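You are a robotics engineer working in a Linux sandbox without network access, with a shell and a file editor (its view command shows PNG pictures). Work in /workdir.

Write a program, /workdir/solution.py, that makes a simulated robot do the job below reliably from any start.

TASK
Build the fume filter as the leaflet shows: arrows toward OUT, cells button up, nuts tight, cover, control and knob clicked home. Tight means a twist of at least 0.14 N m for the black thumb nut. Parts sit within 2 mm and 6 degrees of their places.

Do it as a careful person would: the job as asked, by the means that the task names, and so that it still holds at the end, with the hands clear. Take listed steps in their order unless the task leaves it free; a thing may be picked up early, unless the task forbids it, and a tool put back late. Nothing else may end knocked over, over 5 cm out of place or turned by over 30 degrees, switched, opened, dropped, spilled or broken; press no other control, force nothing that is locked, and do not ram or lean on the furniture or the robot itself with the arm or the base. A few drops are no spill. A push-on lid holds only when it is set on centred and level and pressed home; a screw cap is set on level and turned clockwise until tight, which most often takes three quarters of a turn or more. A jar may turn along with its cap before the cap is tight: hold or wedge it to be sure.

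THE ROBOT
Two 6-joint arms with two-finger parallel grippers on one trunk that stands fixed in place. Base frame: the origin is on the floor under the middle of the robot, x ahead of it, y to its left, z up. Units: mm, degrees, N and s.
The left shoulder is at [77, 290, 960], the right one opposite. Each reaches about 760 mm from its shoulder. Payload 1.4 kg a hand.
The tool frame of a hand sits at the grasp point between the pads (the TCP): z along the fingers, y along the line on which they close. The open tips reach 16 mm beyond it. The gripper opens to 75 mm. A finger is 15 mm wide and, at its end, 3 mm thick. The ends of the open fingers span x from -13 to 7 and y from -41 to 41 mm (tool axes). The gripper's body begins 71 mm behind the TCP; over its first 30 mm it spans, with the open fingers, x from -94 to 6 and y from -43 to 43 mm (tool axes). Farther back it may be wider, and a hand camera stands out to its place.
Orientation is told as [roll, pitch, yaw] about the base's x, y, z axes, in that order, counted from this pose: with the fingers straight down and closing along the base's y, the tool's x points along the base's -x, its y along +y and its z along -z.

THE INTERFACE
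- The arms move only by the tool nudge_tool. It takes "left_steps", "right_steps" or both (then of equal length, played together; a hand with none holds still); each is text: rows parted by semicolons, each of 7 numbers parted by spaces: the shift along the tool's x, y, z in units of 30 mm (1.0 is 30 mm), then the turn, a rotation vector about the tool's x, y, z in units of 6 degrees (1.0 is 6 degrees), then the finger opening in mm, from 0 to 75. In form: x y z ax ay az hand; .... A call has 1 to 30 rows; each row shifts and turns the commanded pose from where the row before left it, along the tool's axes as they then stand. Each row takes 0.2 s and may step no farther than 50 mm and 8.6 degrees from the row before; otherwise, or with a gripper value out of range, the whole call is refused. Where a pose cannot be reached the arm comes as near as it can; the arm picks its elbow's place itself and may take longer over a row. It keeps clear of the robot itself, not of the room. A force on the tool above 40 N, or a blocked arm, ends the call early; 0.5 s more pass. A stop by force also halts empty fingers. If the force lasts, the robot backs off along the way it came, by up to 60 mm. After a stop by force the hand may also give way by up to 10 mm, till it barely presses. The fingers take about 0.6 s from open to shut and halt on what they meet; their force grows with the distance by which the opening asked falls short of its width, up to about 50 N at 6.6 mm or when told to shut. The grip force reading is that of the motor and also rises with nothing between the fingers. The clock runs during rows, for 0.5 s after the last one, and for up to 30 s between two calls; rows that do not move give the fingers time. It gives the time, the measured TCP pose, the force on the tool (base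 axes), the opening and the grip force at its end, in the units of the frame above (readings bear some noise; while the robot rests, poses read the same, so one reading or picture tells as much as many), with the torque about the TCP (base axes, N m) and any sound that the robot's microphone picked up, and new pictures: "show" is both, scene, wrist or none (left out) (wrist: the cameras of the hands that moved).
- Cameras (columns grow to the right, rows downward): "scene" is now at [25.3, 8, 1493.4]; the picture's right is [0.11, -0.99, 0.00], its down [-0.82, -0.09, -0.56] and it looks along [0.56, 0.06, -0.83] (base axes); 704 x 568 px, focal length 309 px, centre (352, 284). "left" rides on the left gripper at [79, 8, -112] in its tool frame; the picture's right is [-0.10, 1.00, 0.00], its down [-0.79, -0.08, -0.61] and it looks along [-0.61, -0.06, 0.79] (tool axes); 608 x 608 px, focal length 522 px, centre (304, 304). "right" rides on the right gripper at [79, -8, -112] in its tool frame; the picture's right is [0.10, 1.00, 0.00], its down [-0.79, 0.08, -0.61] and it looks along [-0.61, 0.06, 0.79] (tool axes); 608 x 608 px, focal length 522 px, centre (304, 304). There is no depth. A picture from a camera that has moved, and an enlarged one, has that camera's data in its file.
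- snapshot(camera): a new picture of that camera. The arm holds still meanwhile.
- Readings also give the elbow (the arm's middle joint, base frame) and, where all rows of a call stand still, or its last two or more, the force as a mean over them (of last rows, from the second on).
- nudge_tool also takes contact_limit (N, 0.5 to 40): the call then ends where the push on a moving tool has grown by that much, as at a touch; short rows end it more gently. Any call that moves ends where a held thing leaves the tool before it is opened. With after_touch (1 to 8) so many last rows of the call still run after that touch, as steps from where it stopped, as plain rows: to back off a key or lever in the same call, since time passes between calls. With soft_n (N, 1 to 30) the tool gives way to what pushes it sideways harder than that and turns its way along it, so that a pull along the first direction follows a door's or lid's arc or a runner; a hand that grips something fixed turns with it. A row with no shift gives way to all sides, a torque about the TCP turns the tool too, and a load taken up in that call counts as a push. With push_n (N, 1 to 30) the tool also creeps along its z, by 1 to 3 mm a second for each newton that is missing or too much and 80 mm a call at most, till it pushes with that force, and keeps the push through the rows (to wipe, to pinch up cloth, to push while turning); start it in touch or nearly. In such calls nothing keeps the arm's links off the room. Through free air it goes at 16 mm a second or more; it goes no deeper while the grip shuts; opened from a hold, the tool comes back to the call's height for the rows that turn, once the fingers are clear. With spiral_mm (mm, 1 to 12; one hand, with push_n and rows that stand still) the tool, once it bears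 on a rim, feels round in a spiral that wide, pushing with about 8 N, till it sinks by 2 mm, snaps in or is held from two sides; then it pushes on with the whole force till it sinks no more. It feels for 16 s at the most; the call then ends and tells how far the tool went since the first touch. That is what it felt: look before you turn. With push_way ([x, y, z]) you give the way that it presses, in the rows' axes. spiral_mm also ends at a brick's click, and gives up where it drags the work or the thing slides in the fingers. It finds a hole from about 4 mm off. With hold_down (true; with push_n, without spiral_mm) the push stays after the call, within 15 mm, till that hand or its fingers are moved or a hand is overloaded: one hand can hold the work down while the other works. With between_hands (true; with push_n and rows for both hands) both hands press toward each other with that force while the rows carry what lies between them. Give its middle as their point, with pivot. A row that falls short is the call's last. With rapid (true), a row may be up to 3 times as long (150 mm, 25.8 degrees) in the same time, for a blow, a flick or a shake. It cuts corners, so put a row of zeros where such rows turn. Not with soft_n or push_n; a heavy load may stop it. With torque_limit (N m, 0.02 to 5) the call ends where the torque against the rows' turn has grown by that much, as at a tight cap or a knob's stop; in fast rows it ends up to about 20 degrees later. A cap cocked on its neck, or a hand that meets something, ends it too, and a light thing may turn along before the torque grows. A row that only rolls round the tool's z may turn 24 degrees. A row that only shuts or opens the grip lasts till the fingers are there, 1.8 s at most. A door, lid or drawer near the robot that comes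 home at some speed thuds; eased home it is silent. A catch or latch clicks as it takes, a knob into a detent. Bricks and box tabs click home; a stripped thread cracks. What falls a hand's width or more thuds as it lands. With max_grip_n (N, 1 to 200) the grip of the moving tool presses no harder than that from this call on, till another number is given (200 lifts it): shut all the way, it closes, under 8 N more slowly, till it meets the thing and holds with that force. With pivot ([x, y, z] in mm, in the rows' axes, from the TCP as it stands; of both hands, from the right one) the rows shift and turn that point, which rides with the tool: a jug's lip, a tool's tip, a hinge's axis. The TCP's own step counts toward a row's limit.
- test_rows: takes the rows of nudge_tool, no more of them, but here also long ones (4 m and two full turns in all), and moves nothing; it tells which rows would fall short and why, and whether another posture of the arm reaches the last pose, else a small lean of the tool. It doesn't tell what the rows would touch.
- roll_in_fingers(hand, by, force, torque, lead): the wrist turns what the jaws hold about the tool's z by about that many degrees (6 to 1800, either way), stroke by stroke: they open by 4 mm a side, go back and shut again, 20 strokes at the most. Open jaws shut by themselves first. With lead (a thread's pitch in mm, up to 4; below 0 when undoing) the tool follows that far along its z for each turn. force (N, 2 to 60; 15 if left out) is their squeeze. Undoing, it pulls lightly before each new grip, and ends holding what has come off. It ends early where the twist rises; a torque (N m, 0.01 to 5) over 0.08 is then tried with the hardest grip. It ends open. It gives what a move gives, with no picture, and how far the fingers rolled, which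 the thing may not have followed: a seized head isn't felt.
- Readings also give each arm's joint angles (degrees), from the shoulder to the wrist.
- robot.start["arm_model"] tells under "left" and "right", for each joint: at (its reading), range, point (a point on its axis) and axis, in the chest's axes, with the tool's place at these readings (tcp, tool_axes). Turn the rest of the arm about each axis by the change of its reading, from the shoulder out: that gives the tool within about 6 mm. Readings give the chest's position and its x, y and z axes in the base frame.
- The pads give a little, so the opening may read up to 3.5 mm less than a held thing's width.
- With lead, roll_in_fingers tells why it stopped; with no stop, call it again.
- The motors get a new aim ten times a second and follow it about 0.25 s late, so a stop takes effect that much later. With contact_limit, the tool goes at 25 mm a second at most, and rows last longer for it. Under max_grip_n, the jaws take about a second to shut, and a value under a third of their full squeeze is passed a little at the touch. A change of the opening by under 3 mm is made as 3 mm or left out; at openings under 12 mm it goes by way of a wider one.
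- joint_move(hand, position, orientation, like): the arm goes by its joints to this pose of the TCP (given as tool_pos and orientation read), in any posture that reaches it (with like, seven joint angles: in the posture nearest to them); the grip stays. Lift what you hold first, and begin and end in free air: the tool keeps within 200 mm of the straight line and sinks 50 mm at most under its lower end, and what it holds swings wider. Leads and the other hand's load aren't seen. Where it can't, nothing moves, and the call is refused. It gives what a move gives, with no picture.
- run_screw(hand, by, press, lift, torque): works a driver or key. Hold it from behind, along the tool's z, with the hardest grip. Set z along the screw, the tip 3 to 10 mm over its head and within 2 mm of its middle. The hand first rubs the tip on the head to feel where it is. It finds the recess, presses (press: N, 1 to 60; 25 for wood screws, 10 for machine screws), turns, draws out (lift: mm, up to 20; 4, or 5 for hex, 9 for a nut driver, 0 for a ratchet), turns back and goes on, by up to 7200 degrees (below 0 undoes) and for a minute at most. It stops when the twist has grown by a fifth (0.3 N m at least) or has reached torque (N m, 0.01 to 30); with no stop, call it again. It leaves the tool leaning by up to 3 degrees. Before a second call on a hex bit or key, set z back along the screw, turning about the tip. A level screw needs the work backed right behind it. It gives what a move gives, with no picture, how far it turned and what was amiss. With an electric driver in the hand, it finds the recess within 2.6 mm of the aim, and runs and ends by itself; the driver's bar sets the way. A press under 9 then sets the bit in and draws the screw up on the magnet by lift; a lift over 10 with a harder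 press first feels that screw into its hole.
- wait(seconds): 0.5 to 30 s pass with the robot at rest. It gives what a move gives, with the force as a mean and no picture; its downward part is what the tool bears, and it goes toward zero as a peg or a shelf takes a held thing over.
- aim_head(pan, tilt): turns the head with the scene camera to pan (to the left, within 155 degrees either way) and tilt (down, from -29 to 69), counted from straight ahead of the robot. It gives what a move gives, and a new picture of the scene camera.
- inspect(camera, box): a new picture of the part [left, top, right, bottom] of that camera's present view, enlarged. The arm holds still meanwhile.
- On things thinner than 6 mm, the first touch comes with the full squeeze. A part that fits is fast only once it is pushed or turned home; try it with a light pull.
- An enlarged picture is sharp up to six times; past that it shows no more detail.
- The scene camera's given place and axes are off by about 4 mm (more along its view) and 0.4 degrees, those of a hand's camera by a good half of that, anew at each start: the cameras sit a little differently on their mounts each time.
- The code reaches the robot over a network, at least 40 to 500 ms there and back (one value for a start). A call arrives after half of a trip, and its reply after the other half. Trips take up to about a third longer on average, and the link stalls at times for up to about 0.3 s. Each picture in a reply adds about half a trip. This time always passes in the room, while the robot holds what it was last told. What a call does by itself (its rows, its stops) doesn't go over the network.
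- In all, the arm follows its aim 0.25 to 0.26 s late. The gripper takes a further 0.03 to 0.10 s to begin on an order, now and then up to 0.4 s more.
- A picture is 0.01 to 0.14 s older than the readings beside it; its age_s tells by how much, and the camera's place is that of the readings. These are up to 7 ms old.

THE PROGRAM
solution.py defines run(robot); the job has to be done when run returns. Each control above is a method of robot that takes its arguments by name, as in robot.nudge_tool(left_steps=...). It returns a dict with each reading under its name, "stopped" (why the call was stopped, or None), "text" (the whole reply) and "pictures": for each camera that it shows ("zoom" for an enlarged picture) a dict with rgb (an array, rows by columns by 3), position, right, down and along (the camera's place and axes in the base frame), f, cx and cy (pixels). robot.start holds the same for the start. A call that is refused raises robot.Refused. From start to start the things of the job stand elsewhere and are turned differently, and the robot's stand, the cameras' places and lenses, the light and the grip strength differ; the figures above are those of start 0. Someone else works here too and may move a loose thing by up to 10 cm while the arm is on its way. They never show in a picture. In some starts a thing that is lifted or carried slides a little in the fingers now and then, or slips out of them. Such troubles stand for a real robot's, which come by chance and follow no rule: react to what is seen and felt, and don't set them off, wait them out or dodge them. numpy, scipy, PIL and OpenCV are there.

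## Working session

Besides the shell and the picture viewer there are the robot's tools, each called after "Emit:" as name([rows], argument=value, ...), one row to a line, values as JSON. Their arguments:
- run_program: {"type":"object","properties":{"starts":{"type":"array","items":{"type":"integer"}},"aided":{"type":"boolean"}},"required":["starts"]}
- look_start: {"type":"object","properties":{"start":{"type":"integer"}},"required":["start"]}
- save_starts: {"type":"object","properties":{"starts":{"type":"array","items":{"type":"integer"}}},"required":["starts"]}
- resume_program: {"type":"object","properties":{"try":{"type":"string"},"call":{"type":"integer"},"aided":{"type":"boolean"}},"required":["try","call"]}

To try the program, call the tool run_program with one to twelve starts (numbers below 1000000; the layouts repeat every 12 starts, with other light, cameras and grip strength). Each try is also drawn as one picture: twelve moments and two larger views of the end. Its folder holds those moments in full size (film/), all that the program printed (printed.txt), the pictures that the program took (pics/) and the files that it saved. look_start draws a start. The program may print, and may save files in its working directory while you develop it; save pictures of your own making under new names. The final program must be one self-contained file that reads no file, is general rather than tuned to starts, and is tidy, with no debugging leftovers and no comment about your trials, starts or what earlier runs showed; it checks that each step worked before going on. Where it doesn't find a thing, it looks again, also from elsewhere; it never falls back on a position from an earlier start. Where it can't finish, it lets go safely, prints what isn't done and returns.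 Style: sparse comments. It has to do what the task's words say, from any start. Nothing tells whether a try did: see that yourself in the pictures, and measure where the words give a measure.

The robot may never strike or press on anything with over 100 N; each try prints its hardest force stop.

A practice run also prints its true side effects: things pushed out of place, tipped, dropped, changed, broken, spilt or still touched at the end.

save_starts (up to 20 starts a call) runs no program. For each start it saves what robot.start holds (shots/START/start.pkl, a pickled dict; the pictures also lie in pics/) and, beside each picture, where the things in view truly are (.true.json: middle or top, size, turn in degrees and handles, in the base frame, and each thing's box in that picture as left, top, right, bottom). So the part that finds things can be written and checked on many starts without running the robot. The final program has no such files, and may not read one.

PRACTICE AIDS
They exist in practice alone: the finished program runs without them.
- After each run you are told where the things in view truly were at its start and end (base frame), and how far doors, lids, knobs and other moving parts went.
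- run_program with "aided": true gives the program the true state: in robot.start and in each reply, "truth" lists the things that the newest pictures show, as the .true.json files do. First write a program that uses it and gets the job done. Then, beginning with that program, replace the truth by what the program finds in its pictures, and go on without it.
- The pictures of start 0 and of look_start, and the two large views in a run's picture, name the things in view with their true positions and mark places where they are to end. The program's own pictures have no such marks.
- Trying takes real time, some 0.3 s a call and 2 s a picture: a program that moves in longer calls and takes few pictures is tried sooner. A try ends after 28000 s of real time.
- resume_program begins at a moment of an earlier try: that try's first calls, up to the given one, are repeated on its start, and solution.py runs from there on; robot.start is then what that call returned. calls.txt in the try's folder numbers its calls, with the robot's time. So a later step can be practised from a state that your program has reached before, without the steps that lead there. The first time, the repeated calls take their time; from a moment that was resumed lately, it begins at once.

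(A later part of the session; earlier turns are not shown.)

View /tmp/m1.png

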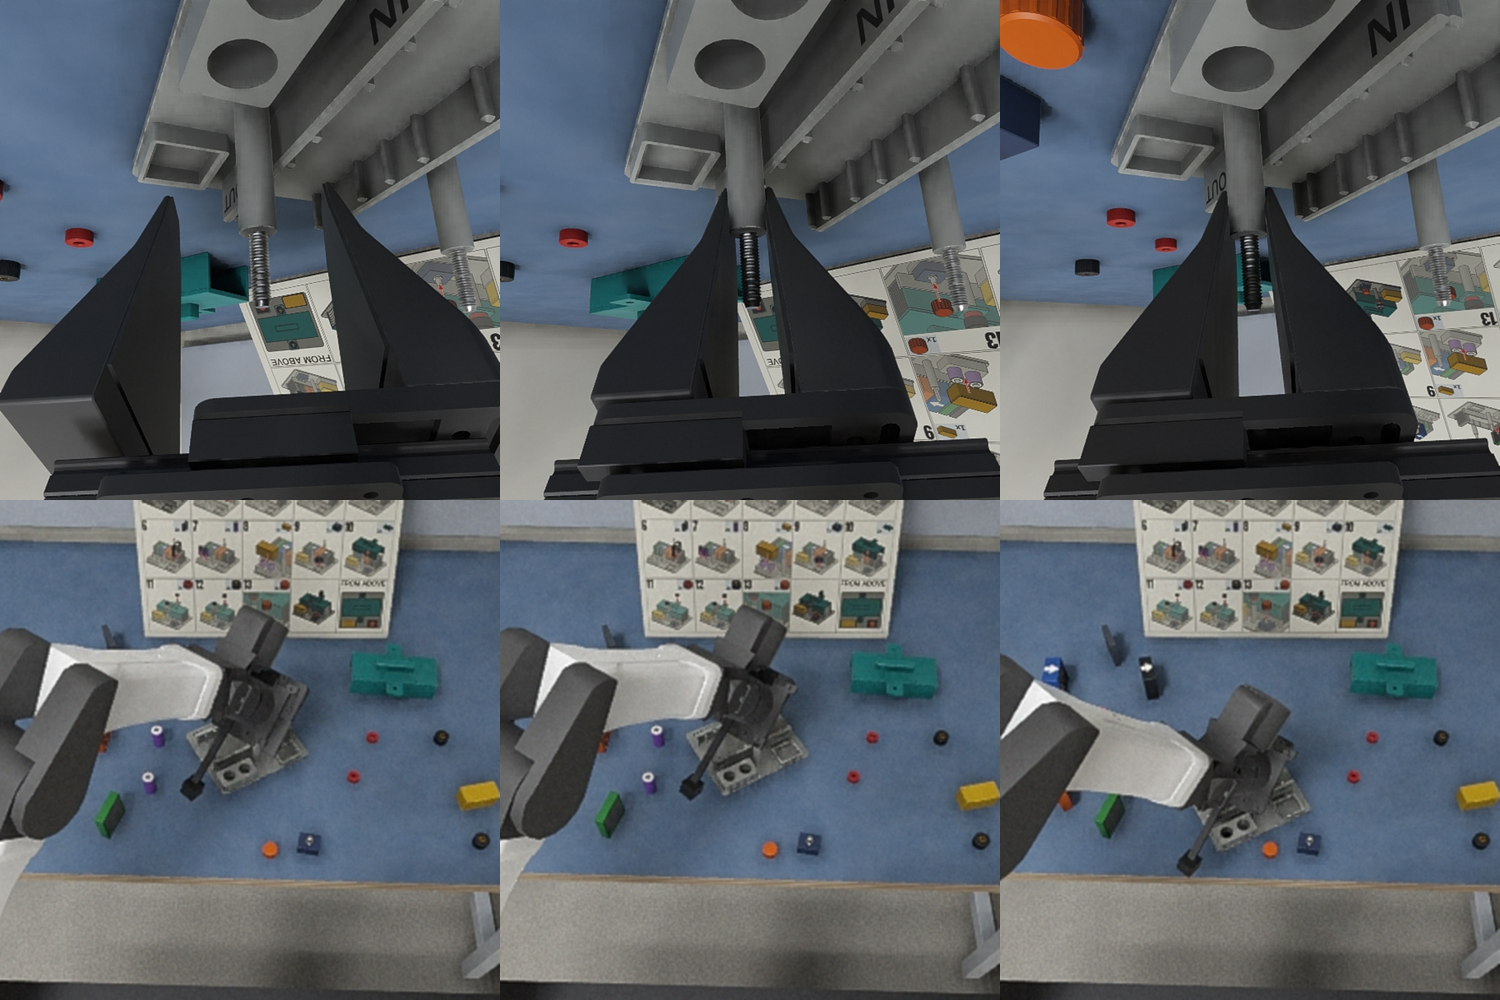

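```bash
cd /workdir; ls; ls dev; wc -l dev/*.py
```

```text
dev
pics
runs
shots
solution.py
start0
ba.py
ba_base.py
ba_base2.py
kin.py
lib0.py
mont.py
plot.py
  127 dev/ba.py
   21 dev/ba_base.py
   35 dev/ba_base2.py
   86 dev/kin.py
   45 dev/lib0.py
   16 dev/mont.py
   25 dev/plot.py
  355 total
```

```bash
cd /workdir; cat dev/kin.py; cat dev/ba.py
```

```text
import numpy as np, pickle, json
from scipy.spatial.transform import Rotation as Rot
R0 = np.diag([-1.0, 1.0, -1.0])
SIDE = {'left': 1.0, 'right': -1.0}
TCP = np.array([44.0, 0.0, 166.3])
QLO = np.array([-148, -88, 2, -88, 2, -118.]); QHI = np.array([173, 118, 175, 88, 178, 118.])
def rx(a): c, s = np.cos(np.radians(a)), np.sin(np.radians(a)); return np.array([[1, 0, 0], [0, c, -s], [0, s, c]])
def ry(a): c, s = np.cos(np.radians(a)), np.sin(np.radians(a)); return np.array([[c, 0, s], [0, 1, 0], [-s, 0, c]])
def rz(a): c, s = np.cos(np.radians(a)), np.sin(np.radians(a)); return np.array([[c, -s, 0], [s, c, 0], [0, 0, 1]])
def rpy(o): return rz(o[2]) @ ry(o[1]) @ rx(o[0]) @ R0
def to_rpy(R): return Rot.from_matrix(R @ R0).as_euler('xyz', degrees=True)
def fk(h, q):
    s = SIDE[h]; A = rz(-s * q[0]); psi = q[1] + q[2] + q[3] - 180
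    w = np.array([20., 0, 0]) + ry(q[1]) @ [0, 0, 264.] + ry(q[1] + q[2] - 90) @ [245., 0, 60] + ry(psi) @ [0, 0, -74.]
    R = A @ ry(psi) @ rx(s * (q[4] - 90)) @ rz(s * q[5]) @ R0
    return np.array([60, 300 * s, 960.]) + A @ w + R @ TCP, R
def ik(h, p, R):
    s = SIDE[h]; w = np.asarray(p, float) - R @ TCP - [60, 300 * s, 960.]
    t = np.degrees(np.arctan2(w[1], w[0])); M = rz(-t) @ R @ R0
    psi = np.degrees(np.arctan2(M[0, 2], M[2, 2])); a5 = -np.degrees(np.arcsin(np.clip(M[1, 2], -1, 1))); a6 = np.degrees(np.arctan2(M[1, 0], M[1, 1]))
    e = rz(-t) @ w - [20, 0, 0] - ry(psi) @ [0, 0, -74.]
    L = np.hypot(245, 60); d = np.hypot(e[0], e[2]); c = (d * d - 264 ** 2 - L * L) / (2 * 264 * L)
    if abs(c) > 1: return None
    b = np.arccos(c); q2 = np.degrees(np.arctan2(e[0], e[2]) - np.arctan2(L * np.sin(b), 264 + L * np.cos(b)))
    q3 = np.degrees(b + np.arctan2(60, 245))
    return np.array([-s * t, q2, q3, psi + 180 - q2 - q3, 90 + s * a5, s * a6])
def joints(r, h): return np.delete(np.array(r[h + '_joint angles'], float), 2)
def pose(r, h): return np.array(r[h + '_tool_pos'], float), rpy(r[h + '_orientation'])
def fmt(rows): return '; '.join(' '.join('%.5f' % v for v in r) for r in rows)
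def row(pa, Ra, pb, Rb, g): return list(Ra.T @ (pb - pa) / 30) + list(Rot.from_matrix(Ra.T @ Rb).as_rotvec(degrees=True) / 6) + [g]
def project(pic, P):
    d = np.asarray(P, float) - pic['position']; z = d @ np.array(pic['along'])
    return np.stack([pic['cx'] + pic['f'] * (d @ np.array(pic['right'])) / z, pic['cy'] + pic['f'] * (d @ np.array(pic['down'])) / z], -1)
def zoom_at(robot, cam, pic, P, k=6):
    u, v = project(pic, P); H, W = pic['rgb'].shape[:2]; w, h = W / k, H / k
    l = min(max(u - w / 2, 0), W - w); t = min(max(v - h / 2, 0), H - h)
    return robot.inspect(camera=cam, box=[l, t, l + w, t + h])
def leaned(h, p, lean, j6=0., side=0.):
    s = SIDE[h]; t = np.degrees(np.arctan2(p[1] - 300 * s, p[0] - 60))
    for _ in range(5):
        R = rz(t) @ ry(-lean) @ rx(side) @ rz(j6) @ R0
        w = np.asarray(p) - R @ TCP; t = np.degrees(np.arctan2(w[1] - 300 * s, w[0] - 60))
    return R
class Rec:
    def __init__(s, robot):
        s.robot = robot; s.start = robot.start; s.Refused = robot.Refused; s.log = [('start', {}, robot.start, None)]; s.tag = None
    def __getattr__(s, name):
        f = getattr(s.robot, name)
        def call(**kw):
            r = f(**kw); s.log.append((name, kw, r, s.tag)); return r
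        return call
    def save(s): pickle.dump(s.log, open('log.pkl', 'wb'))
class Arm:
    def __init__(s, robot, h):
        s.robot, s.h, s.r = robot, h, robot.start; s.p, s.R = pose(s.r, h); s.g = s.r[h + '_opening']
    def q(s): return ik(s.h, s.p, s.R)
    def play(s, poses, **kw):
        for i in range(0, len(poses), 30):
            rows = []
            for p, R in poses[i:i + 30]:
                rows.append(row(s.p, s.R, p, R, s.g)); s.p, s.R = p, R
            s.robot.tag = (s.h, s.q())
            s.r = s.robot.nudge_tool(**{s.h + '_steps': fmt(rows)}, **kw)
        return s.r
    def goq(s, q, n=1, hold=0, **kw):
        q0 = s.q(); q = np.asarray(q, float)
        while True:
            P = [fk(s.h, q0 + (q - q0) * i / n) for i in range(n + 1)]
            if all(np.linalg.norm(b[0] - a[0]) < 40 and Rot.from_matrix(a[1].T @ b[1]).magnitude() < np.radians(8) for a, b in zip(P, P[1:])): break
            n += 1
        return s.play(P[1:] + P[-1:] * hold, **kw)
    def go(s, p, R, **kw): return s.goq(ik(s.h, p, R), **kw)
    def line(s, p, R=None, step=30., hold=0, **kw):
        R = s.R if R is None else R; p = np.asarray(p, float); rv = Rot.from_matrix(s.R.T @ R).as_rotvec()
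        n = max(1, int(np.ceil(max(np.linalg.norm(p - s.p) / step, np.degrees(np.linalg.norm(rv)) / 7))))
        P = [(s.p + (p - s.p) * i / n, s.R @ Rot.from_rotvec(rv * i / n).as_matrix()) for i in range(1, n + 1)]
        return s.play(P + P[-1:] * hold, **kw)
    def jm(s, p, R):
        s.p, s.R = np.asarray(p, float), R; s.robot.tag = (s.h, s.q())
        s.r = s.robot.joint_move(hand=s.h, position=[float(v) for v in p], orientation=[float(v) for v in to_rpy(R)]); return s.r
    def grip(s, g, n=1, **kw):
        s.g = g; return s.play([(s.p, s.R)] * n, **kw)
def run(robot):
    robot = Rec(robot)
    try: go(robot)
    finally: robot.save()
# parametric bundle adjustment of part geometry (dev only)
import sys; sys.path.insert(0,'/workdir/dev')
from kin import *
import cv2, glob
from scipy.ndimage import gaussian_filter1d
class View:
    def __init__(s,pic):
        s.rgb=pic['rgb'];s.p=np.array(pic['position'],float)
        M=np.array([pic['right'],pic['down'],pic['along']],float).T;u,_,vt=np.linalg.svd(M);s.R=u@vt
        s.f=pic['f'];s.c=np.array([pic['cx'],pic['cy']])-0.5
        s.im=cv2.GaussianBlur(s.rgb.astype(np.float32),(0,0),0.7)
    def proj(s,X,p=None,R=None):
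        d=(X-(s.p if p is None else p))@(s.R if R is None else R); return s.c+s.f*d[:,:2]/d[:,2:]
def loadpic(f):
    p=json.load(open(f[:-4]+'.json'));p['rgb']=cv2.imread(f)[:,:,::-1].copy();return p
class M:
    def __init__(s): s.L=[];s.B=[];s.C=[];s.S=[]
    def line(s,a,b,n=8,tr=0.08):
        a,b=np.array(a,float),np.array(b,float);t=np.linspace(tr,1-tr,n)[:,None]
        s.L.append(np.hstack([a+(b-a)*t,np.tile((b-a)/np.linalg.norm(b-a),(n,1))]))
    def rect(s,cx,cy,w,d,z,n=8,tr=0.1):
        c=[(cx-w/2,cy-d/2,z),(cx+w/2,cy-d/2,z),(cx+w/2,cy+d/2,z),(cx-w/2,cy+d/2,z)]
        for i in range(4): s.line(c[i],c[(i+1)%4],n,tr)
    def circle(s,cx,cy,z,r,n=24):
        a=np.arange(n)*2*np.pi/n
        s.L.append(np.c_[cx+r*np.cos(a),cy+r*np.sin(a),np.full(n,z),-np.sin(a),np.cos(a),0*a])
    def box(s,cx,cy,w,d,z0,z1): s.B.append(([cx-w/2,cy-d/2,z0],[cx+w/2,cy+d/2,z1]))
    def cyl(s,cx,cy,z0,z1,r,n=8):
        s.C.append((cx,cy,z0,z1,r))
        if n: s.S.append((cx,cy,z0,z1,r,n))
    def samples(s,eye):
        L=list(s.L)
        for cx,cy,z0,z1,r,n in s.S:
            e=eye[:2]-[cx,cy];a=np.arctan2(e[1],e[0]);b=np.arccos(min(r/np.linalg.norm(e),1))
            for sg in(1,-1):
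                z=z0+(z1-z0)*np.linspace(.15,.85,n);L.append(np.c_[np.full(n,cx+r*np.cos(a+sg*b)),np.full(n,cy+r*np.sin(a+sg*b)),z,0*z,0*z,0*z+1])
        A=np.vstack(L);return A[:,:3],A[:,3:]
    def visible(s,eye,P,eps=0.25):
        d=P-eye;hid=np.zeros(len(P),bool);d=np.where(np.abs(d)<1e-9,1e-9,d)
        for lo,hi in s.B:
            t0=(np.array(lo)+eps-eye)/d;t1=(np.array(hi)-eps-eye)/d
            a=np.minimum(t0,t1).max(1);b=np.maximum(t0,t1).min(1);hid|=(a<b)&(a<1)&(b>0)
        for cx,cy,z0,z1,r in s.C:
            e=eye[:2]-[cx,cy];A=(d[:,:2]**2).sum(1);B=d[:,:2]@e;C=e@e-(r-eps)**2;D=B*B-A*C;q=np.sqrt(np.maximum(D,0))
            t0=(z0+eps-eye[2])/d[:,2];t1=(z1-eps-eye[2])/d[:,2]
            a=np.maximum((-B-q)/A,np.minimum(t0,t1));b=np.minimum((-B+q)/A,np.maximum(t0,t1));hid|=(D>0)&(a<b)&(a<1)&(b>0)
        return ~hid
def normals(v,P,T,p,R):
    u=v.proj(P,p,R);t=v.proj(P+0.01*T,p,R)-u;t/=np.linalg.norm(t,axis=1,keepdims=True)+1e-12
    return u,np.c_[-t[:,1],t[:,0]],t
def profile(v,u,n,t,L):
    s=np.arange(-L-2,L+2.01,0.5);acc=0
    for k in(-2,-1,0,1,2):
        g=(u[:,None]+n[:,None]*s[None,:,None]+t[:,None]*k).astype(np.float32)
        acc=acc+cv2.remap(v.im,g[...,0],g[...,1],cv2.INTER_LINEAR,borderMode=cv2.BORDER_REPLICATE)/5
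    d=np.linalg.norm(gaussian_filter1d(acc,1.2,axis=1,order=1),axis=2)*2
    return s[4:-4],d[:,4:-4]
def match(v,u,n,t,sig):
    s,d=profile(v,u,n,t,np.ceil(3*sig)+1)
    pk=(d[:,1:-1]>d[:,:-2])&(d[:,1:-1]>=d[:,2:]);m=d[:,1:-1]
    off=s[1:-1]+0.25*(d[:,:-2]-d[:,2:])/np.minimum(d[:,:-2]-2*m+d[:,2:],-1e-6)
    w=pk*(m**2/(m**2+6**2))*np.sqrt(np.minimum(m,30)/30)*np.exp(-np.where(pk,off,0)**2/2/sig**2)
    W=w.sum(1);return (w*np.where(pk,off,0)).sum(1)/(W+1e-9),W/(W+0.1)
def coarse(v,u,n,rad,step=2):
    im=cv2.GaussianBlur(v.im,(0,0),step*0.8);gx=cv2.Sobel(im,-1,1,0)/8;gy=cv2.Sobel(im,-1,0,1)/8
    J=np.dstack([(gx*gx).sum(2),(gx*gy).sum(2),(gy*gy).sum(2)]);H,W=J.shape[:2]
    g=np.arange(-rad,rad+1,step);X=np.clip(u[:,0,None,None]+g[None,None,:],0,W-1).astype(int);Y=np.clip(u[:,1,None,None]+g[None,:,None],0,H-1).astype(int)
    j=J[Y,X];a,b=n[:,0,None,None],n[:,1,None,None]
    nn=j[...,0]*a*a+2*j[...,1]*a*b+j[...,2]*b*b;tt=j[...,0]+j[...,2]
    sc=((nn/(tt+1e-6))**4*tt/(tt+4)).mean(0);k=np.unravel_index(sc.argmax(),sc.shape);return np.array([g[k[1]],g[k[0]]]),sc.max()
def moved(p,R,x,c):
    Q=Rot.from_rotvec(x[3:]).as_matrix();return c+Q@(p-c)+x[:3],Q@R
def inview(v,u):
    H,W=v.rgb.shape[:2];return (u[:,0]>4)&(u[:,0]<W-5)&(u[:,1]>4)&(u[:,1]<H-5)
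def adjust(model,par,groups,sigs,free=(),prior=(30,0.1)):
    # groups: dicts with views, p, R (camera in the part's frame)
    for sig in sigs:
        m=model(par);ms=[model({**par,k:par[k]+0.01}) for k in free];K=len(free)
        Hs=np.eye(K)*0.5;bs=np.zeros(K);keep=[]
        for g in groups:
            P,T=m.samples(g['p']);vis=m.visible(g['p'],P);dP=[(x.samples(g['p'])[0]-P)/0.01 for x in ms]
            Js=[];rs=[]
            for v in g['views']:
                u,n,t=normals(v,P,T,g['p'],g['R']);ok=vis&inview(v,u)
                if 'mask' in g: ok&=g['mask'](v,u)
                if ok.sum()<3: continue
                u,n,t=u[ok],n[ok],t[ok];r,w=match(v,u,n,t,sig)
                d=(P[ok]-g['p'])@g['R'];G=np.c_[n*v.f/d[:,2:],-(n*d[:,:2]).sum(1)*v.f/d[:,2]**2]@g['R'].T
                J=np.c_[-G,-np.cross(P[ok],G)];J=np.hstack([J]+[(G*x[ok]).sum(1,keepdims=True) for x in dP])
                Js.append(J*np.sqrt(w)[:,None]);rs.append(r*np.sqrt(w));g['w']=w.mean();g['rms']=np.sqrt((w*r*r).sum()/w.sum())
            J=np.vstack(Js);r=np.concatenate(rs);A=J[:,:6].T@J[:,:6]+np.diag([1/prior[0]**2]*3+[1/prior[1]**2]*3)*g.get('stiff',1)
            B=J[:,:6].T@J[:,6:];Ai=np.linalg.inv(A);a=J[:,:6].T@r
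            Hs+=J[:,6:].T@J[:,6:]-B.T@Ai@B;bs+=J[:,6:].T@r-B.T@Ai@a;keep.append((Ai,a,B))
        dx=np.linalg.solve(Hs,bs) if K else np.zeros(0)
        for k,x in zip(free,dx): par[k]+=x
        for g,(Ai,a,B) in zip(groups,keep): g['p'],g['R']=moved(g['p'],g['R'],Ai@(a-B@dx),np.zeros(3))
    return np.sqrt(np.diag(np.linalg.inv(Hs))) if K else None
def group(pics,centre,yaw,z=740):
    vs=[View(p) for p in pics];Q=rz(yaw);return dict(views=vs,p=Q.T@(vs[0].p-[centre[0],centre[1],z]),R=Q.T@vs[0].R)
def rough(m,g,rad,step=2):
    v=g['views'][0];P,T=m.samples(g['p']);u,n,t=normals(v,P,T,g['p'],g['R']);ok=m.visible(g['p'],P)&inview(v,u)
    d,sc=coarse(v,u[ok],n[ok],rad,step);c=u[ok].mean(0)
    a=np.r_[(c-v.c)/v.f,1];b=np.r_[(c+d-v.c)/v.f,1];Q=Rot.align_vectors([a/np.linalg.norm(a)],[b/np.linalg.norm(b)])[0].as_matrix()
    g['R']=g['R']@Q;return d,sc
def overlay(m,g,k=0,z=1):
    v=g['views'][k];P,T=m.samples(g['p']);ok=m.visible(g['p'],P);u,n,t=normals(v,P,T,g['p'],g['R'])
    im=cv2.resize(v.rgb,None,fx=z,fy=z,interpolation=cv2.INTER_CUBIC)
    for a,b in zip(u[ok],t[ok]):
        a=(a+.5)*z-.5
        if np.abs(a).max()<5000: cv2.line(im,tuple(((a-2*b)*16).astype(int).tolist()),tuple(((a+2*b)*16).astype(int).tolist()),(255,0,0),1,cv2.LINE_AA,4)
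    return im
BASE=dict(pt=4,yc=9,wo=29,wi=26,wh=25,wl=68,py=42,pr=6,ph=57,sr=3,st=80,sr2=2,hx=-42.5,hy=-46,hw=56,hd=27,hh=21,bx=13,br=9.3,kx=43,ky=-46,kw=37,kd=30,kh=11,kiw=33,kid=26,px=0,yc2=9,bcx=-42.5,bcy=-46)
def base(p):
    m=M();g=lambda k:p[k]
    m.rect(0,0,150,126,p['pt'],16,.06);m.rect(0,0,150,126,0,16,.06);m.box(0,0,150,126,0,p['pt'])
    for s in(1,-1):
        y=p['yc']+s*(p['wo']+p['wi'])/2;d=p['wo']-p['wi'];m.box(0,y,2*p['wl'],d,0,p['wh'])
        for yy in(p['wo'],p['wi']): m.line((-p['wl'],p['yc']+s*yy,p['wh']),(p['wl'],p['yc']+s*yy,p['wh']),20,.03)
        for e in(1,-1):
            m.line((e*p['wl'],y-d/2,p['wh']),(e*p['wl'],y+d/2,p['wh']),1,.5)
            m.line((e*p['wl'],p['yc']+s*p['wo'],p['pt']),(e*p['wl'],p['yc']+s*p['wo'],p['wh']),5)
        y=p['yc2']+s*p['py'];m.cyl(p['px'],y,0,p['ph'],p['pr'],12);m.cyl(p['px'],y,p['ph'],p['st']-1,p['sr'],8)
        m.circle(p['px'],y,p['ph'],p['pr']);m.circle(p['px'],y,p['st'],p['sr2'],12)
        m.circle(p['bcx']+s*p['bx'],p['bcy'],p['hh'],p['br'],28)
    m.box(p['hx'],p['hy'],p['hw'],p['hd'],0,p['hh']);m.rect(p['hx'],p['hy'],p['hw'],p['hd'],p['hh'],10)
    m.box(p['kx'],p['ky'],p['kw'],p['kd'],0,p['kh']);m.rect(p['kx'],p['ky'],p['kw'],p['kd'],p['kh']);m.rect(p['kx'],p['ky'],p['kiw'],p['kid'],p['kh'])
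    return m
```

View /workdir/start0/pics/000_scene.png

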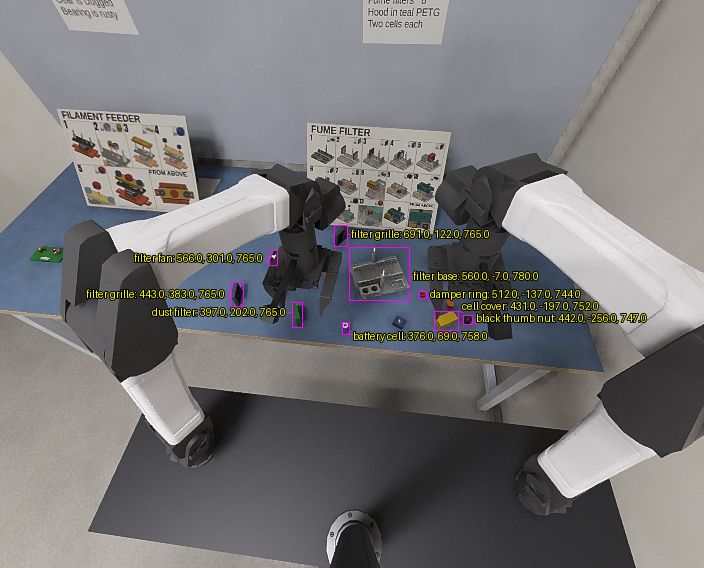

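```bash
cd /workdir; ls runs; ls runs/004_start0 runs/004_start0/pics; cat dev/mont.py; head -c 1500 runs/004_start0/truth.json
```

```text
002_start0
003_start0
004_start0
004_start1
004_start10
004_start11
004_start2
004_start3
004_start4
004_start5
004_start6
004_start7
004_start8
004_start9
005_start0
006_start0
007_start0
008_start8
009_start5
runs/004_start0:
calls.txt
film
film.png
pics
printed.txt
solution.py
truth.json

runs/004_start0/pics:
000_left.json
000_left.png
000_right.json
000_right.png
000_scene.json
000_scene.png
004_scene.json
004_scene.png
005_zoom.json
005_zoom.png
006_zoom.json
006_zoom.png
007_zoom.json
007_zoom.png
008_zoom.json
008_zoom.png
import sys
from PIL import Image, ImageDraw
def mont(files, out, cols=3, w=None, crop=None, labels=True):
    ims=[Image.open(f).convert('RGB') if isinstance(f,str) else Image.fromarray(f) for f in files]
    if crop: ims=[i.crop(crop) for i in ims]
    if w: ims=[i.resize((w,int(i.height*w/i.width)),Image.LANCZOS) for i in ims]
    W=max(i.width for i in ims);H=max(i.height for i in ims)
    rows=(len(ims)+cols-1)//cols
    M=Image.new('RGB',(W*cols,H*rows))
    for k,i in enumerate(ims):
        if labels and isinstance(files[k],str):
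            ImageDraw.Draw(i).text((3,3),files[k].replace('runs/','').replace('pics/','')[-40:],fill=(255,255,0))
        M.paste(i,((k%cols)*W,(k//cols)*H))
    M.save(out)
if __name__=='__main__':
    mont(sys.argv[4:],sys.argv[1],int(sys.argv[2]),int(sys.argv[3]) or None)
[[{"name": "filter base", "centre": [560.0, -7.0, 780.0], "size": [150.0, 126.0, 80.0], "yaw": -68.0, "tilt": 0, "foot_top_z": [740.0, 820.0]}, {"name": "filter grille", "centre": [443.0, 383.0, 765.0], "size": [10.0, 50.0, 50.0], "yaw": -81.0, "tilt": 0, "foot_top_z": [740.0, 790.0]}, {"name": "dust filter", "centre": [397.0, 202.0, 765.0], "size": [12.0, 50.0, 50.0], "yaw": -67.0, "tilt": 0, "foot_top_z": [740.0, 790.0]}, {"name": "pleated filter", "centre": [569.0, 238.0, 765.0], "size": [24.0, 50.0, 50.0], "yaw": -84.0, "tilt": 0, "foot_top_z": [740.0, 790.0]}, {"name": "carbon cartridge", "centre": [483.0, 264.0, 765.0], "size": [15.0, 50.0, 50.0], "yaw": -98.0, "tilt": 0, "foot_top_z": [740.0, 790.0]}, {"name": "carbon cartridge", "centre": [561.0, 144.0, 765.0], "size": [15.0, 50.0, 50.0], "yaw": -89.0, "tilt": 0, "foot_top_z": [740.0, 790.0]}, {"name": "filter fan", "centre": [566.0, 301.0, 765.0], "size": [20.0, 50.0, 50.0], "yaw": -94.0, "tilt": 0, "foot_top_z": [740.0, 790.0]}, {"name": "filter grille", "centre": [691.0, 122.0, 765.0], "size": [10.0, 50.0, 50.0], "yaw": -123.0, "tilt": 0, "foot_top_z": [740.0, 790.0]}, {"name": "filter hood", "centre": [627.0, -223.0, 764.0], "size": [136.0, 108.0, 47.0], "yaw": -95.0, "tilt": 0, "foot_top_z": [740.0, 787.0]}, {"name": "damper ring", "centre": [512.0, -137.0, 744.0], "size": [18.0, 18.0, 8.0], "yaw": -92.0, "tilt": 0, "foot_top_z": [740.0, 748.0]}, {"name": "battery cell", "centre": [508.0, 199.0, 758.0], "size": [
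```

```bash
cd /workdir; python dev/mont.py /tmp/m.png 2 0 runs/004_start0/pics/00{5,6,7,8}_zoom.png
```

```text
(no output)
```

View /tmp/m.png

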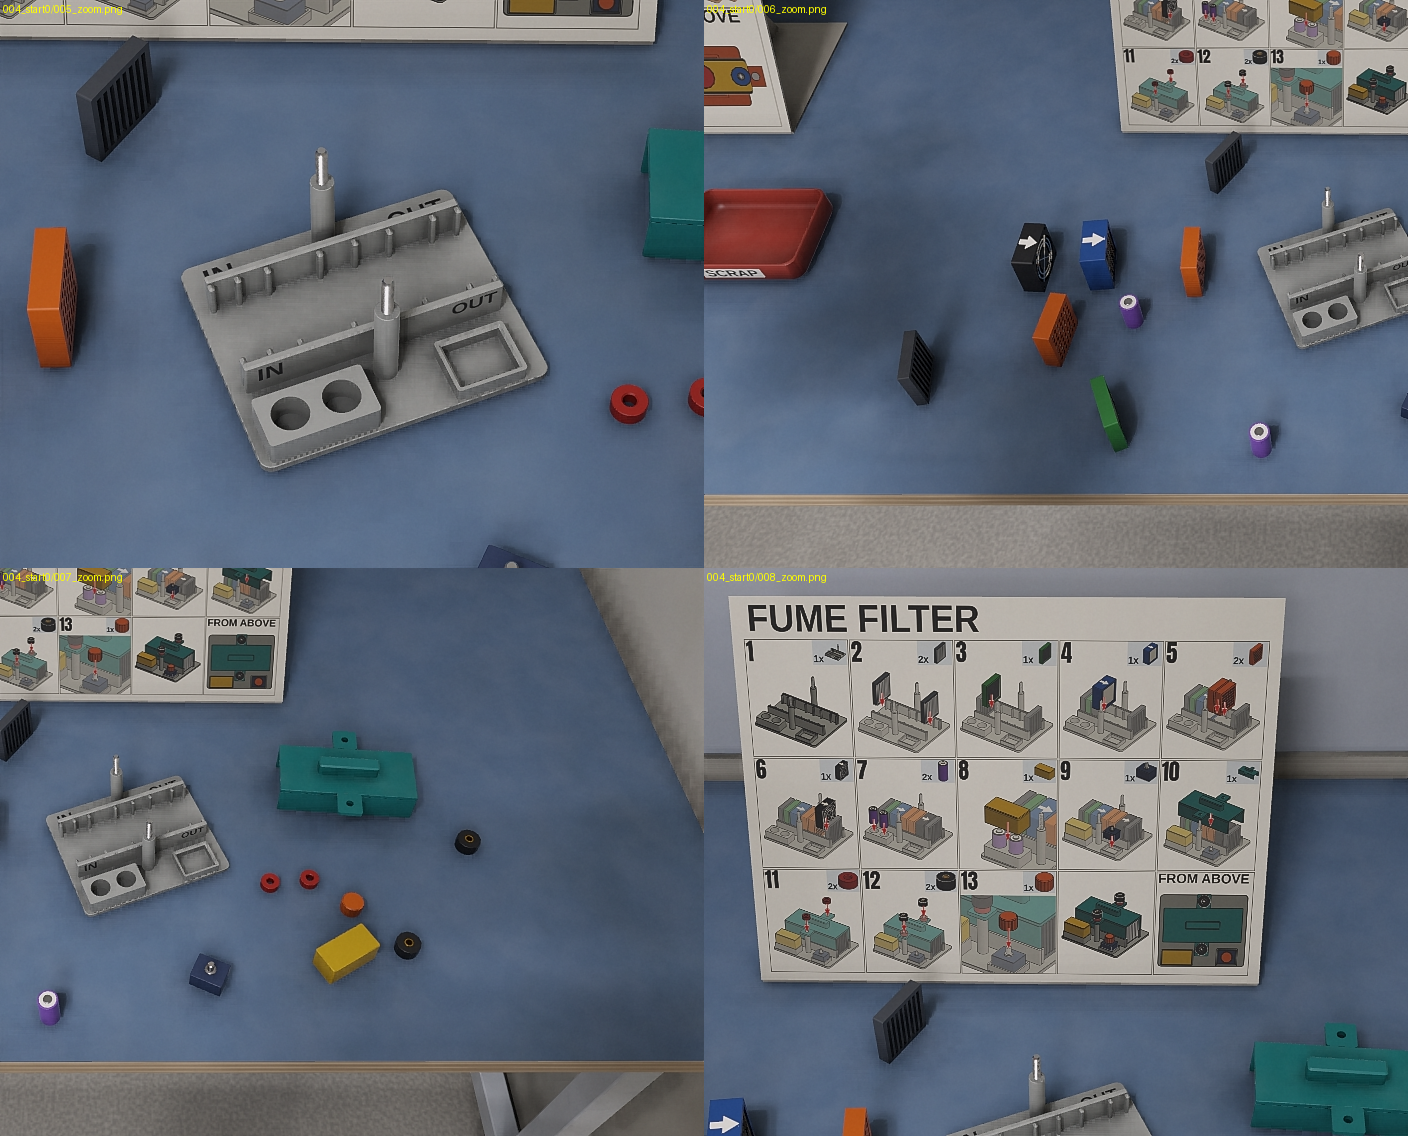

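```bash
cd /workdir; for r in 005_start0 006_start0 007_start0 008_start8; do echo "== $r"; sed -n '/^def go(robot)/,$p' runs/$r/solution.py; ls runs/$r; done; cat dev/plot.py; ls runs/008_start8/pics | grep png | tr '\n' ' '
```

```text
== 005_start0
def go(robot):
    r = robot.start
    r = goto(robot, r, 'right', [300, -480, 980], [0,0,-30])
    r = goto(robot, r, 'left', [540, 40, 900], [0,0,-68], show='wrist')
    for i in range(3):
        r = robot.nudge_tool(left_steps='0 0 0 0 0 0 75')
    for ax in range(3):
        for sg in (1,-1):
            for i in range(8):
                v=[0,0,0]; v[ax]=sg/30
                r = robot.nudge_tool(left_steps='%f %f %f 0 0 0 75'%tuple(v))
    r = robot.test_rows(left_steps='0 0 1 0 0 0 75')
    print(r)
calls.txt
film
film.png
log.pkl
pics
printed.txt
solution.py
== 006_start0
def go(robot):
    L, Rr = Arm(robot,'left'), Arm(robot,'right')
    Rr.go([300,-480,960], rpy([0,0,-30]))
    p=np.array([400,60,880.]); L.jm(p, leaned('left',p,0,-50))
    q0=L.q()
    L.goq(q0,hold=3)
    for j in range(6):
        for d in list(np.arange(1,7))+list(np.arange(5,-7,-1))+list(np.arange(-5,1)):
            q=q0.copy(); q[j]+=d*0.5
            L.goq(q,hold=2)
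calls.txt
film
film.png
log.pkl
pics
printed.txt
solution.py
== 007_start0
def go(robot):
    L, Rr = Arm(robot,'left'), Arm(robot,'right')
    Rr.go([300,-480,960], rpy([0,0,-30]))
    p=np.array([400,60,880.]); L.jm(p, leaned('left',p,0,-50))
    q0=L.q(); rng=np.random.default_rng(0)
    pats={
     'none':[0,0,0],
     'a':[(-1)**i*a for i,a in enumerate(np.linspace(1.8,0.6,14))]+[0,0],
     'b':[(-1)**i*a for i,a in enumerate(np.linspace(2.2,0.6,28))]+[0,0],
     'c':[(-1)**i*a for i,a in enumerate(np.linspace(1.6,0.5,14)) for _ in range(2)]+[0,0],
     'd':[(-1)**i*a for i,a in enumerate(np.linspace(1.3,0.5,28))]+[0,0],
     'e':[(-1)**i*a for i,a in enumerate(np.linspace(2.2,0.6,8))]+[0,0],
    }
    res={}
    for k,pat in pats.items():
        res[k]=[]
        for t in range(10):
            q=q0+rng.normal(0,1.,6)
            L.goq(q)
            r=L.play([fk('left',q+D*a) for a in pat])
            res[k].append((q,pose(r,'left'),r['time_s'],r['stopped']))
    pickle.dump(res,open('res.pkl','wb'))
calls.txt
film
film.png
log.pkl
pics
printed.txt
res.pkl
solution.py
== 008_start8
def go(robot):
    A = {h:Arm(robot,h) for h in SIDE}
    B=np.array([502,67,755.])
    A['right'].go([300,-480,960], rpy([0,0,-30]))
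    for h in ('left','right'):
        a=A[h]
        for j6,lean,d in ((0,10,(0,0,100)),(-60,5,(0,0,100)),(-110,5,(0,0,100)),(60,5,(0,0,100)),(110,5,(0,0,100)),(0,-20,(0,0,100)),(0,30,(0,0,100))):
            for lean2 in range(lean,60,3):
                R=leaned(h,B,lean2,j6)
                look=R@np.array([-0.61,0,0.79]); p=B-look*230-R@np.array([79,0,-112.])
                p[2]=max(p[2],865)
                q=ik(h,p,R)
                if q is not None and q[3]<84 and q[2]>25: break
            r=a.goq(q,hold=3,show='wrist'); pic=r['pictures'][h]
            for u,v in ((304,200),(304,350)):
                robot.inspect(camera=h,box=[u-150,v-150,u+150,v+150])
        a.go([300,480*SIDE[h],960], rpy([0,0,30*SIDE[h]]))
    a=A['left']
    r=robot.aim_head(pan=10,tilt=50); pic=r['pictures']['scene']
    for yaw,lean,g in ((0,0,75),(-90,0,75),(-90,0,20),(0,60,75),(0,60,20),(-90,60,20)):
        p=np.array([420,150,930.]); R=leaned('left',p,lean,yaw)
        a.g=g; a.go(p,R,hold=4,show='wrist')
        zoom_at(robot,'scene',pic,p-R[:,2]*60,4)
calls.txt
film
film.png
log.pkl
pics
printed.txt
solution.py
import numpy as np, cv2
COL=[(0,0,220),(0,150,0),(220,0,0),(0,160,200),(180,0,180),(160,160,0),(80,80,80),(0,100,255)]
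def panel(series,title='',w=420,h=260,dots=False,xl=None,yl=None):
    im=np.full((h,w,3),255,np.uint8)
    X=np.concatenate([np.asarray(s[0],float) for s in series]);Y=np.concatenate([np.asarray(s[1],float) for s in series])
    x0,x1=xl or (np.nanmin(X),np.nanmax(X));y0,y1=yl or (np.nanmin(Y),np.nanmax(Y))
    if x1==x0:x1+=1
    if y1==y0:y1+=1
    f=lambda x,y:(int(45+(x-x0)/(x1-x0)*(w-55)),int(h-20-(y-y0)/(y1-y0)*(h-40)))
    def ticks(a,b):
        s=10**np.floor(np.log10((b-a)/4));s*=[k for k in(1,2,5,10) if (b-a)/(s*k)<=8][0]
        return np.arange(np.ceil(a/s)*s,b+1e-9,s)
    for t in ticks(x0,x1):
        cv2.line(im,f(t,y0),f(t,y1),(225,225,225));cv2.putText(im,'%g'%round(t,4),(f(t,y0)[0]-8,h-5),0,0.35,(0,0,0),1,cv2.LINE_AA)
    for t in ticks(y0,y1):
        cv2.line(im,f(x0,t),f(x1,t),(225,225,225));cv2.putText(im,'%g'%round(t,4),(2,f(x0,t)[1]+3),0,0.35,(0,0,0),1,cv2.LINE_AA)
    for k,s in enumerate(series):
        P=[f(x,y) for x,y in zip(s[0],s[1]) if np.isfinite(x) and np.isfinite(y)]
        if not dots: cv2.polylines(im,[np.array(P,np.int32)],False,COL[k%8],1,cv2.LINE_AA)
        for p in P: cv2.circle(im,p,2 if dots else 1,COL[k%8],-1,cv2.LINE_AA)
    cv2.putText(im,title,(50,13),0,0.45,(0,0,0),1,cv2.LINE_AA)
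    return im
def grid(ps,out,cols=3):
    while len(ps)%cols: ps.append(np.full_like(ps[0],255))
    cv2.imwrite(out,np.vstack([np.hstack(ps[i:i+cols]) for i in range(0,len(ps),cols)]))
000_left.png 000_right.png 000_scene.png 002_left.png 004_zoom.png 005_zoom.png 006_left.png 007_zoom.png 008_zoom.png 009_left.png 011_zoom.png 012_zoom.png 013_left.png 015_zoom.png 016_zoom.png 017_left.png 018_zoom.png 019_zoom.png 020_left.png 022_zoom.png 023_zoom.png 024_left.png 025_zoom.png 026_zoom.png 029_right.png 030_zoom.png 032_zoom.png 033_right.png 034_zoom.png 035_zoom.png 036_right.png 037_zoom.png 038_zoom.png 039_right.png 041_zoom.png 042_zoom.png 043_right.png 044_zoom.png 045_zoom.png 046_right.png 047_zoom.png 049_zoom.png 050_right.png 051_zoom.png 052_zoom.png 055_scene.png 056_left.png 057_zoom.png 058_left.png 060_zoom.png 061_left.png 062_zoom.png 063_left.png 065_zoom.png 066_left.png 067_zoom.png 068_left.png 070_zoom.png 
```

```bash
cd /workdir; python dev/mont.py /tmp/m.png 3 520 runs/008_start8/pics/0{57,60,62,65,67,70}_zoom.png; python dev/mont.py /tmp/m2.png 3 500 runs/008_start8/pics/0{02,06,61}_left.png
```

```text
(no output)
```

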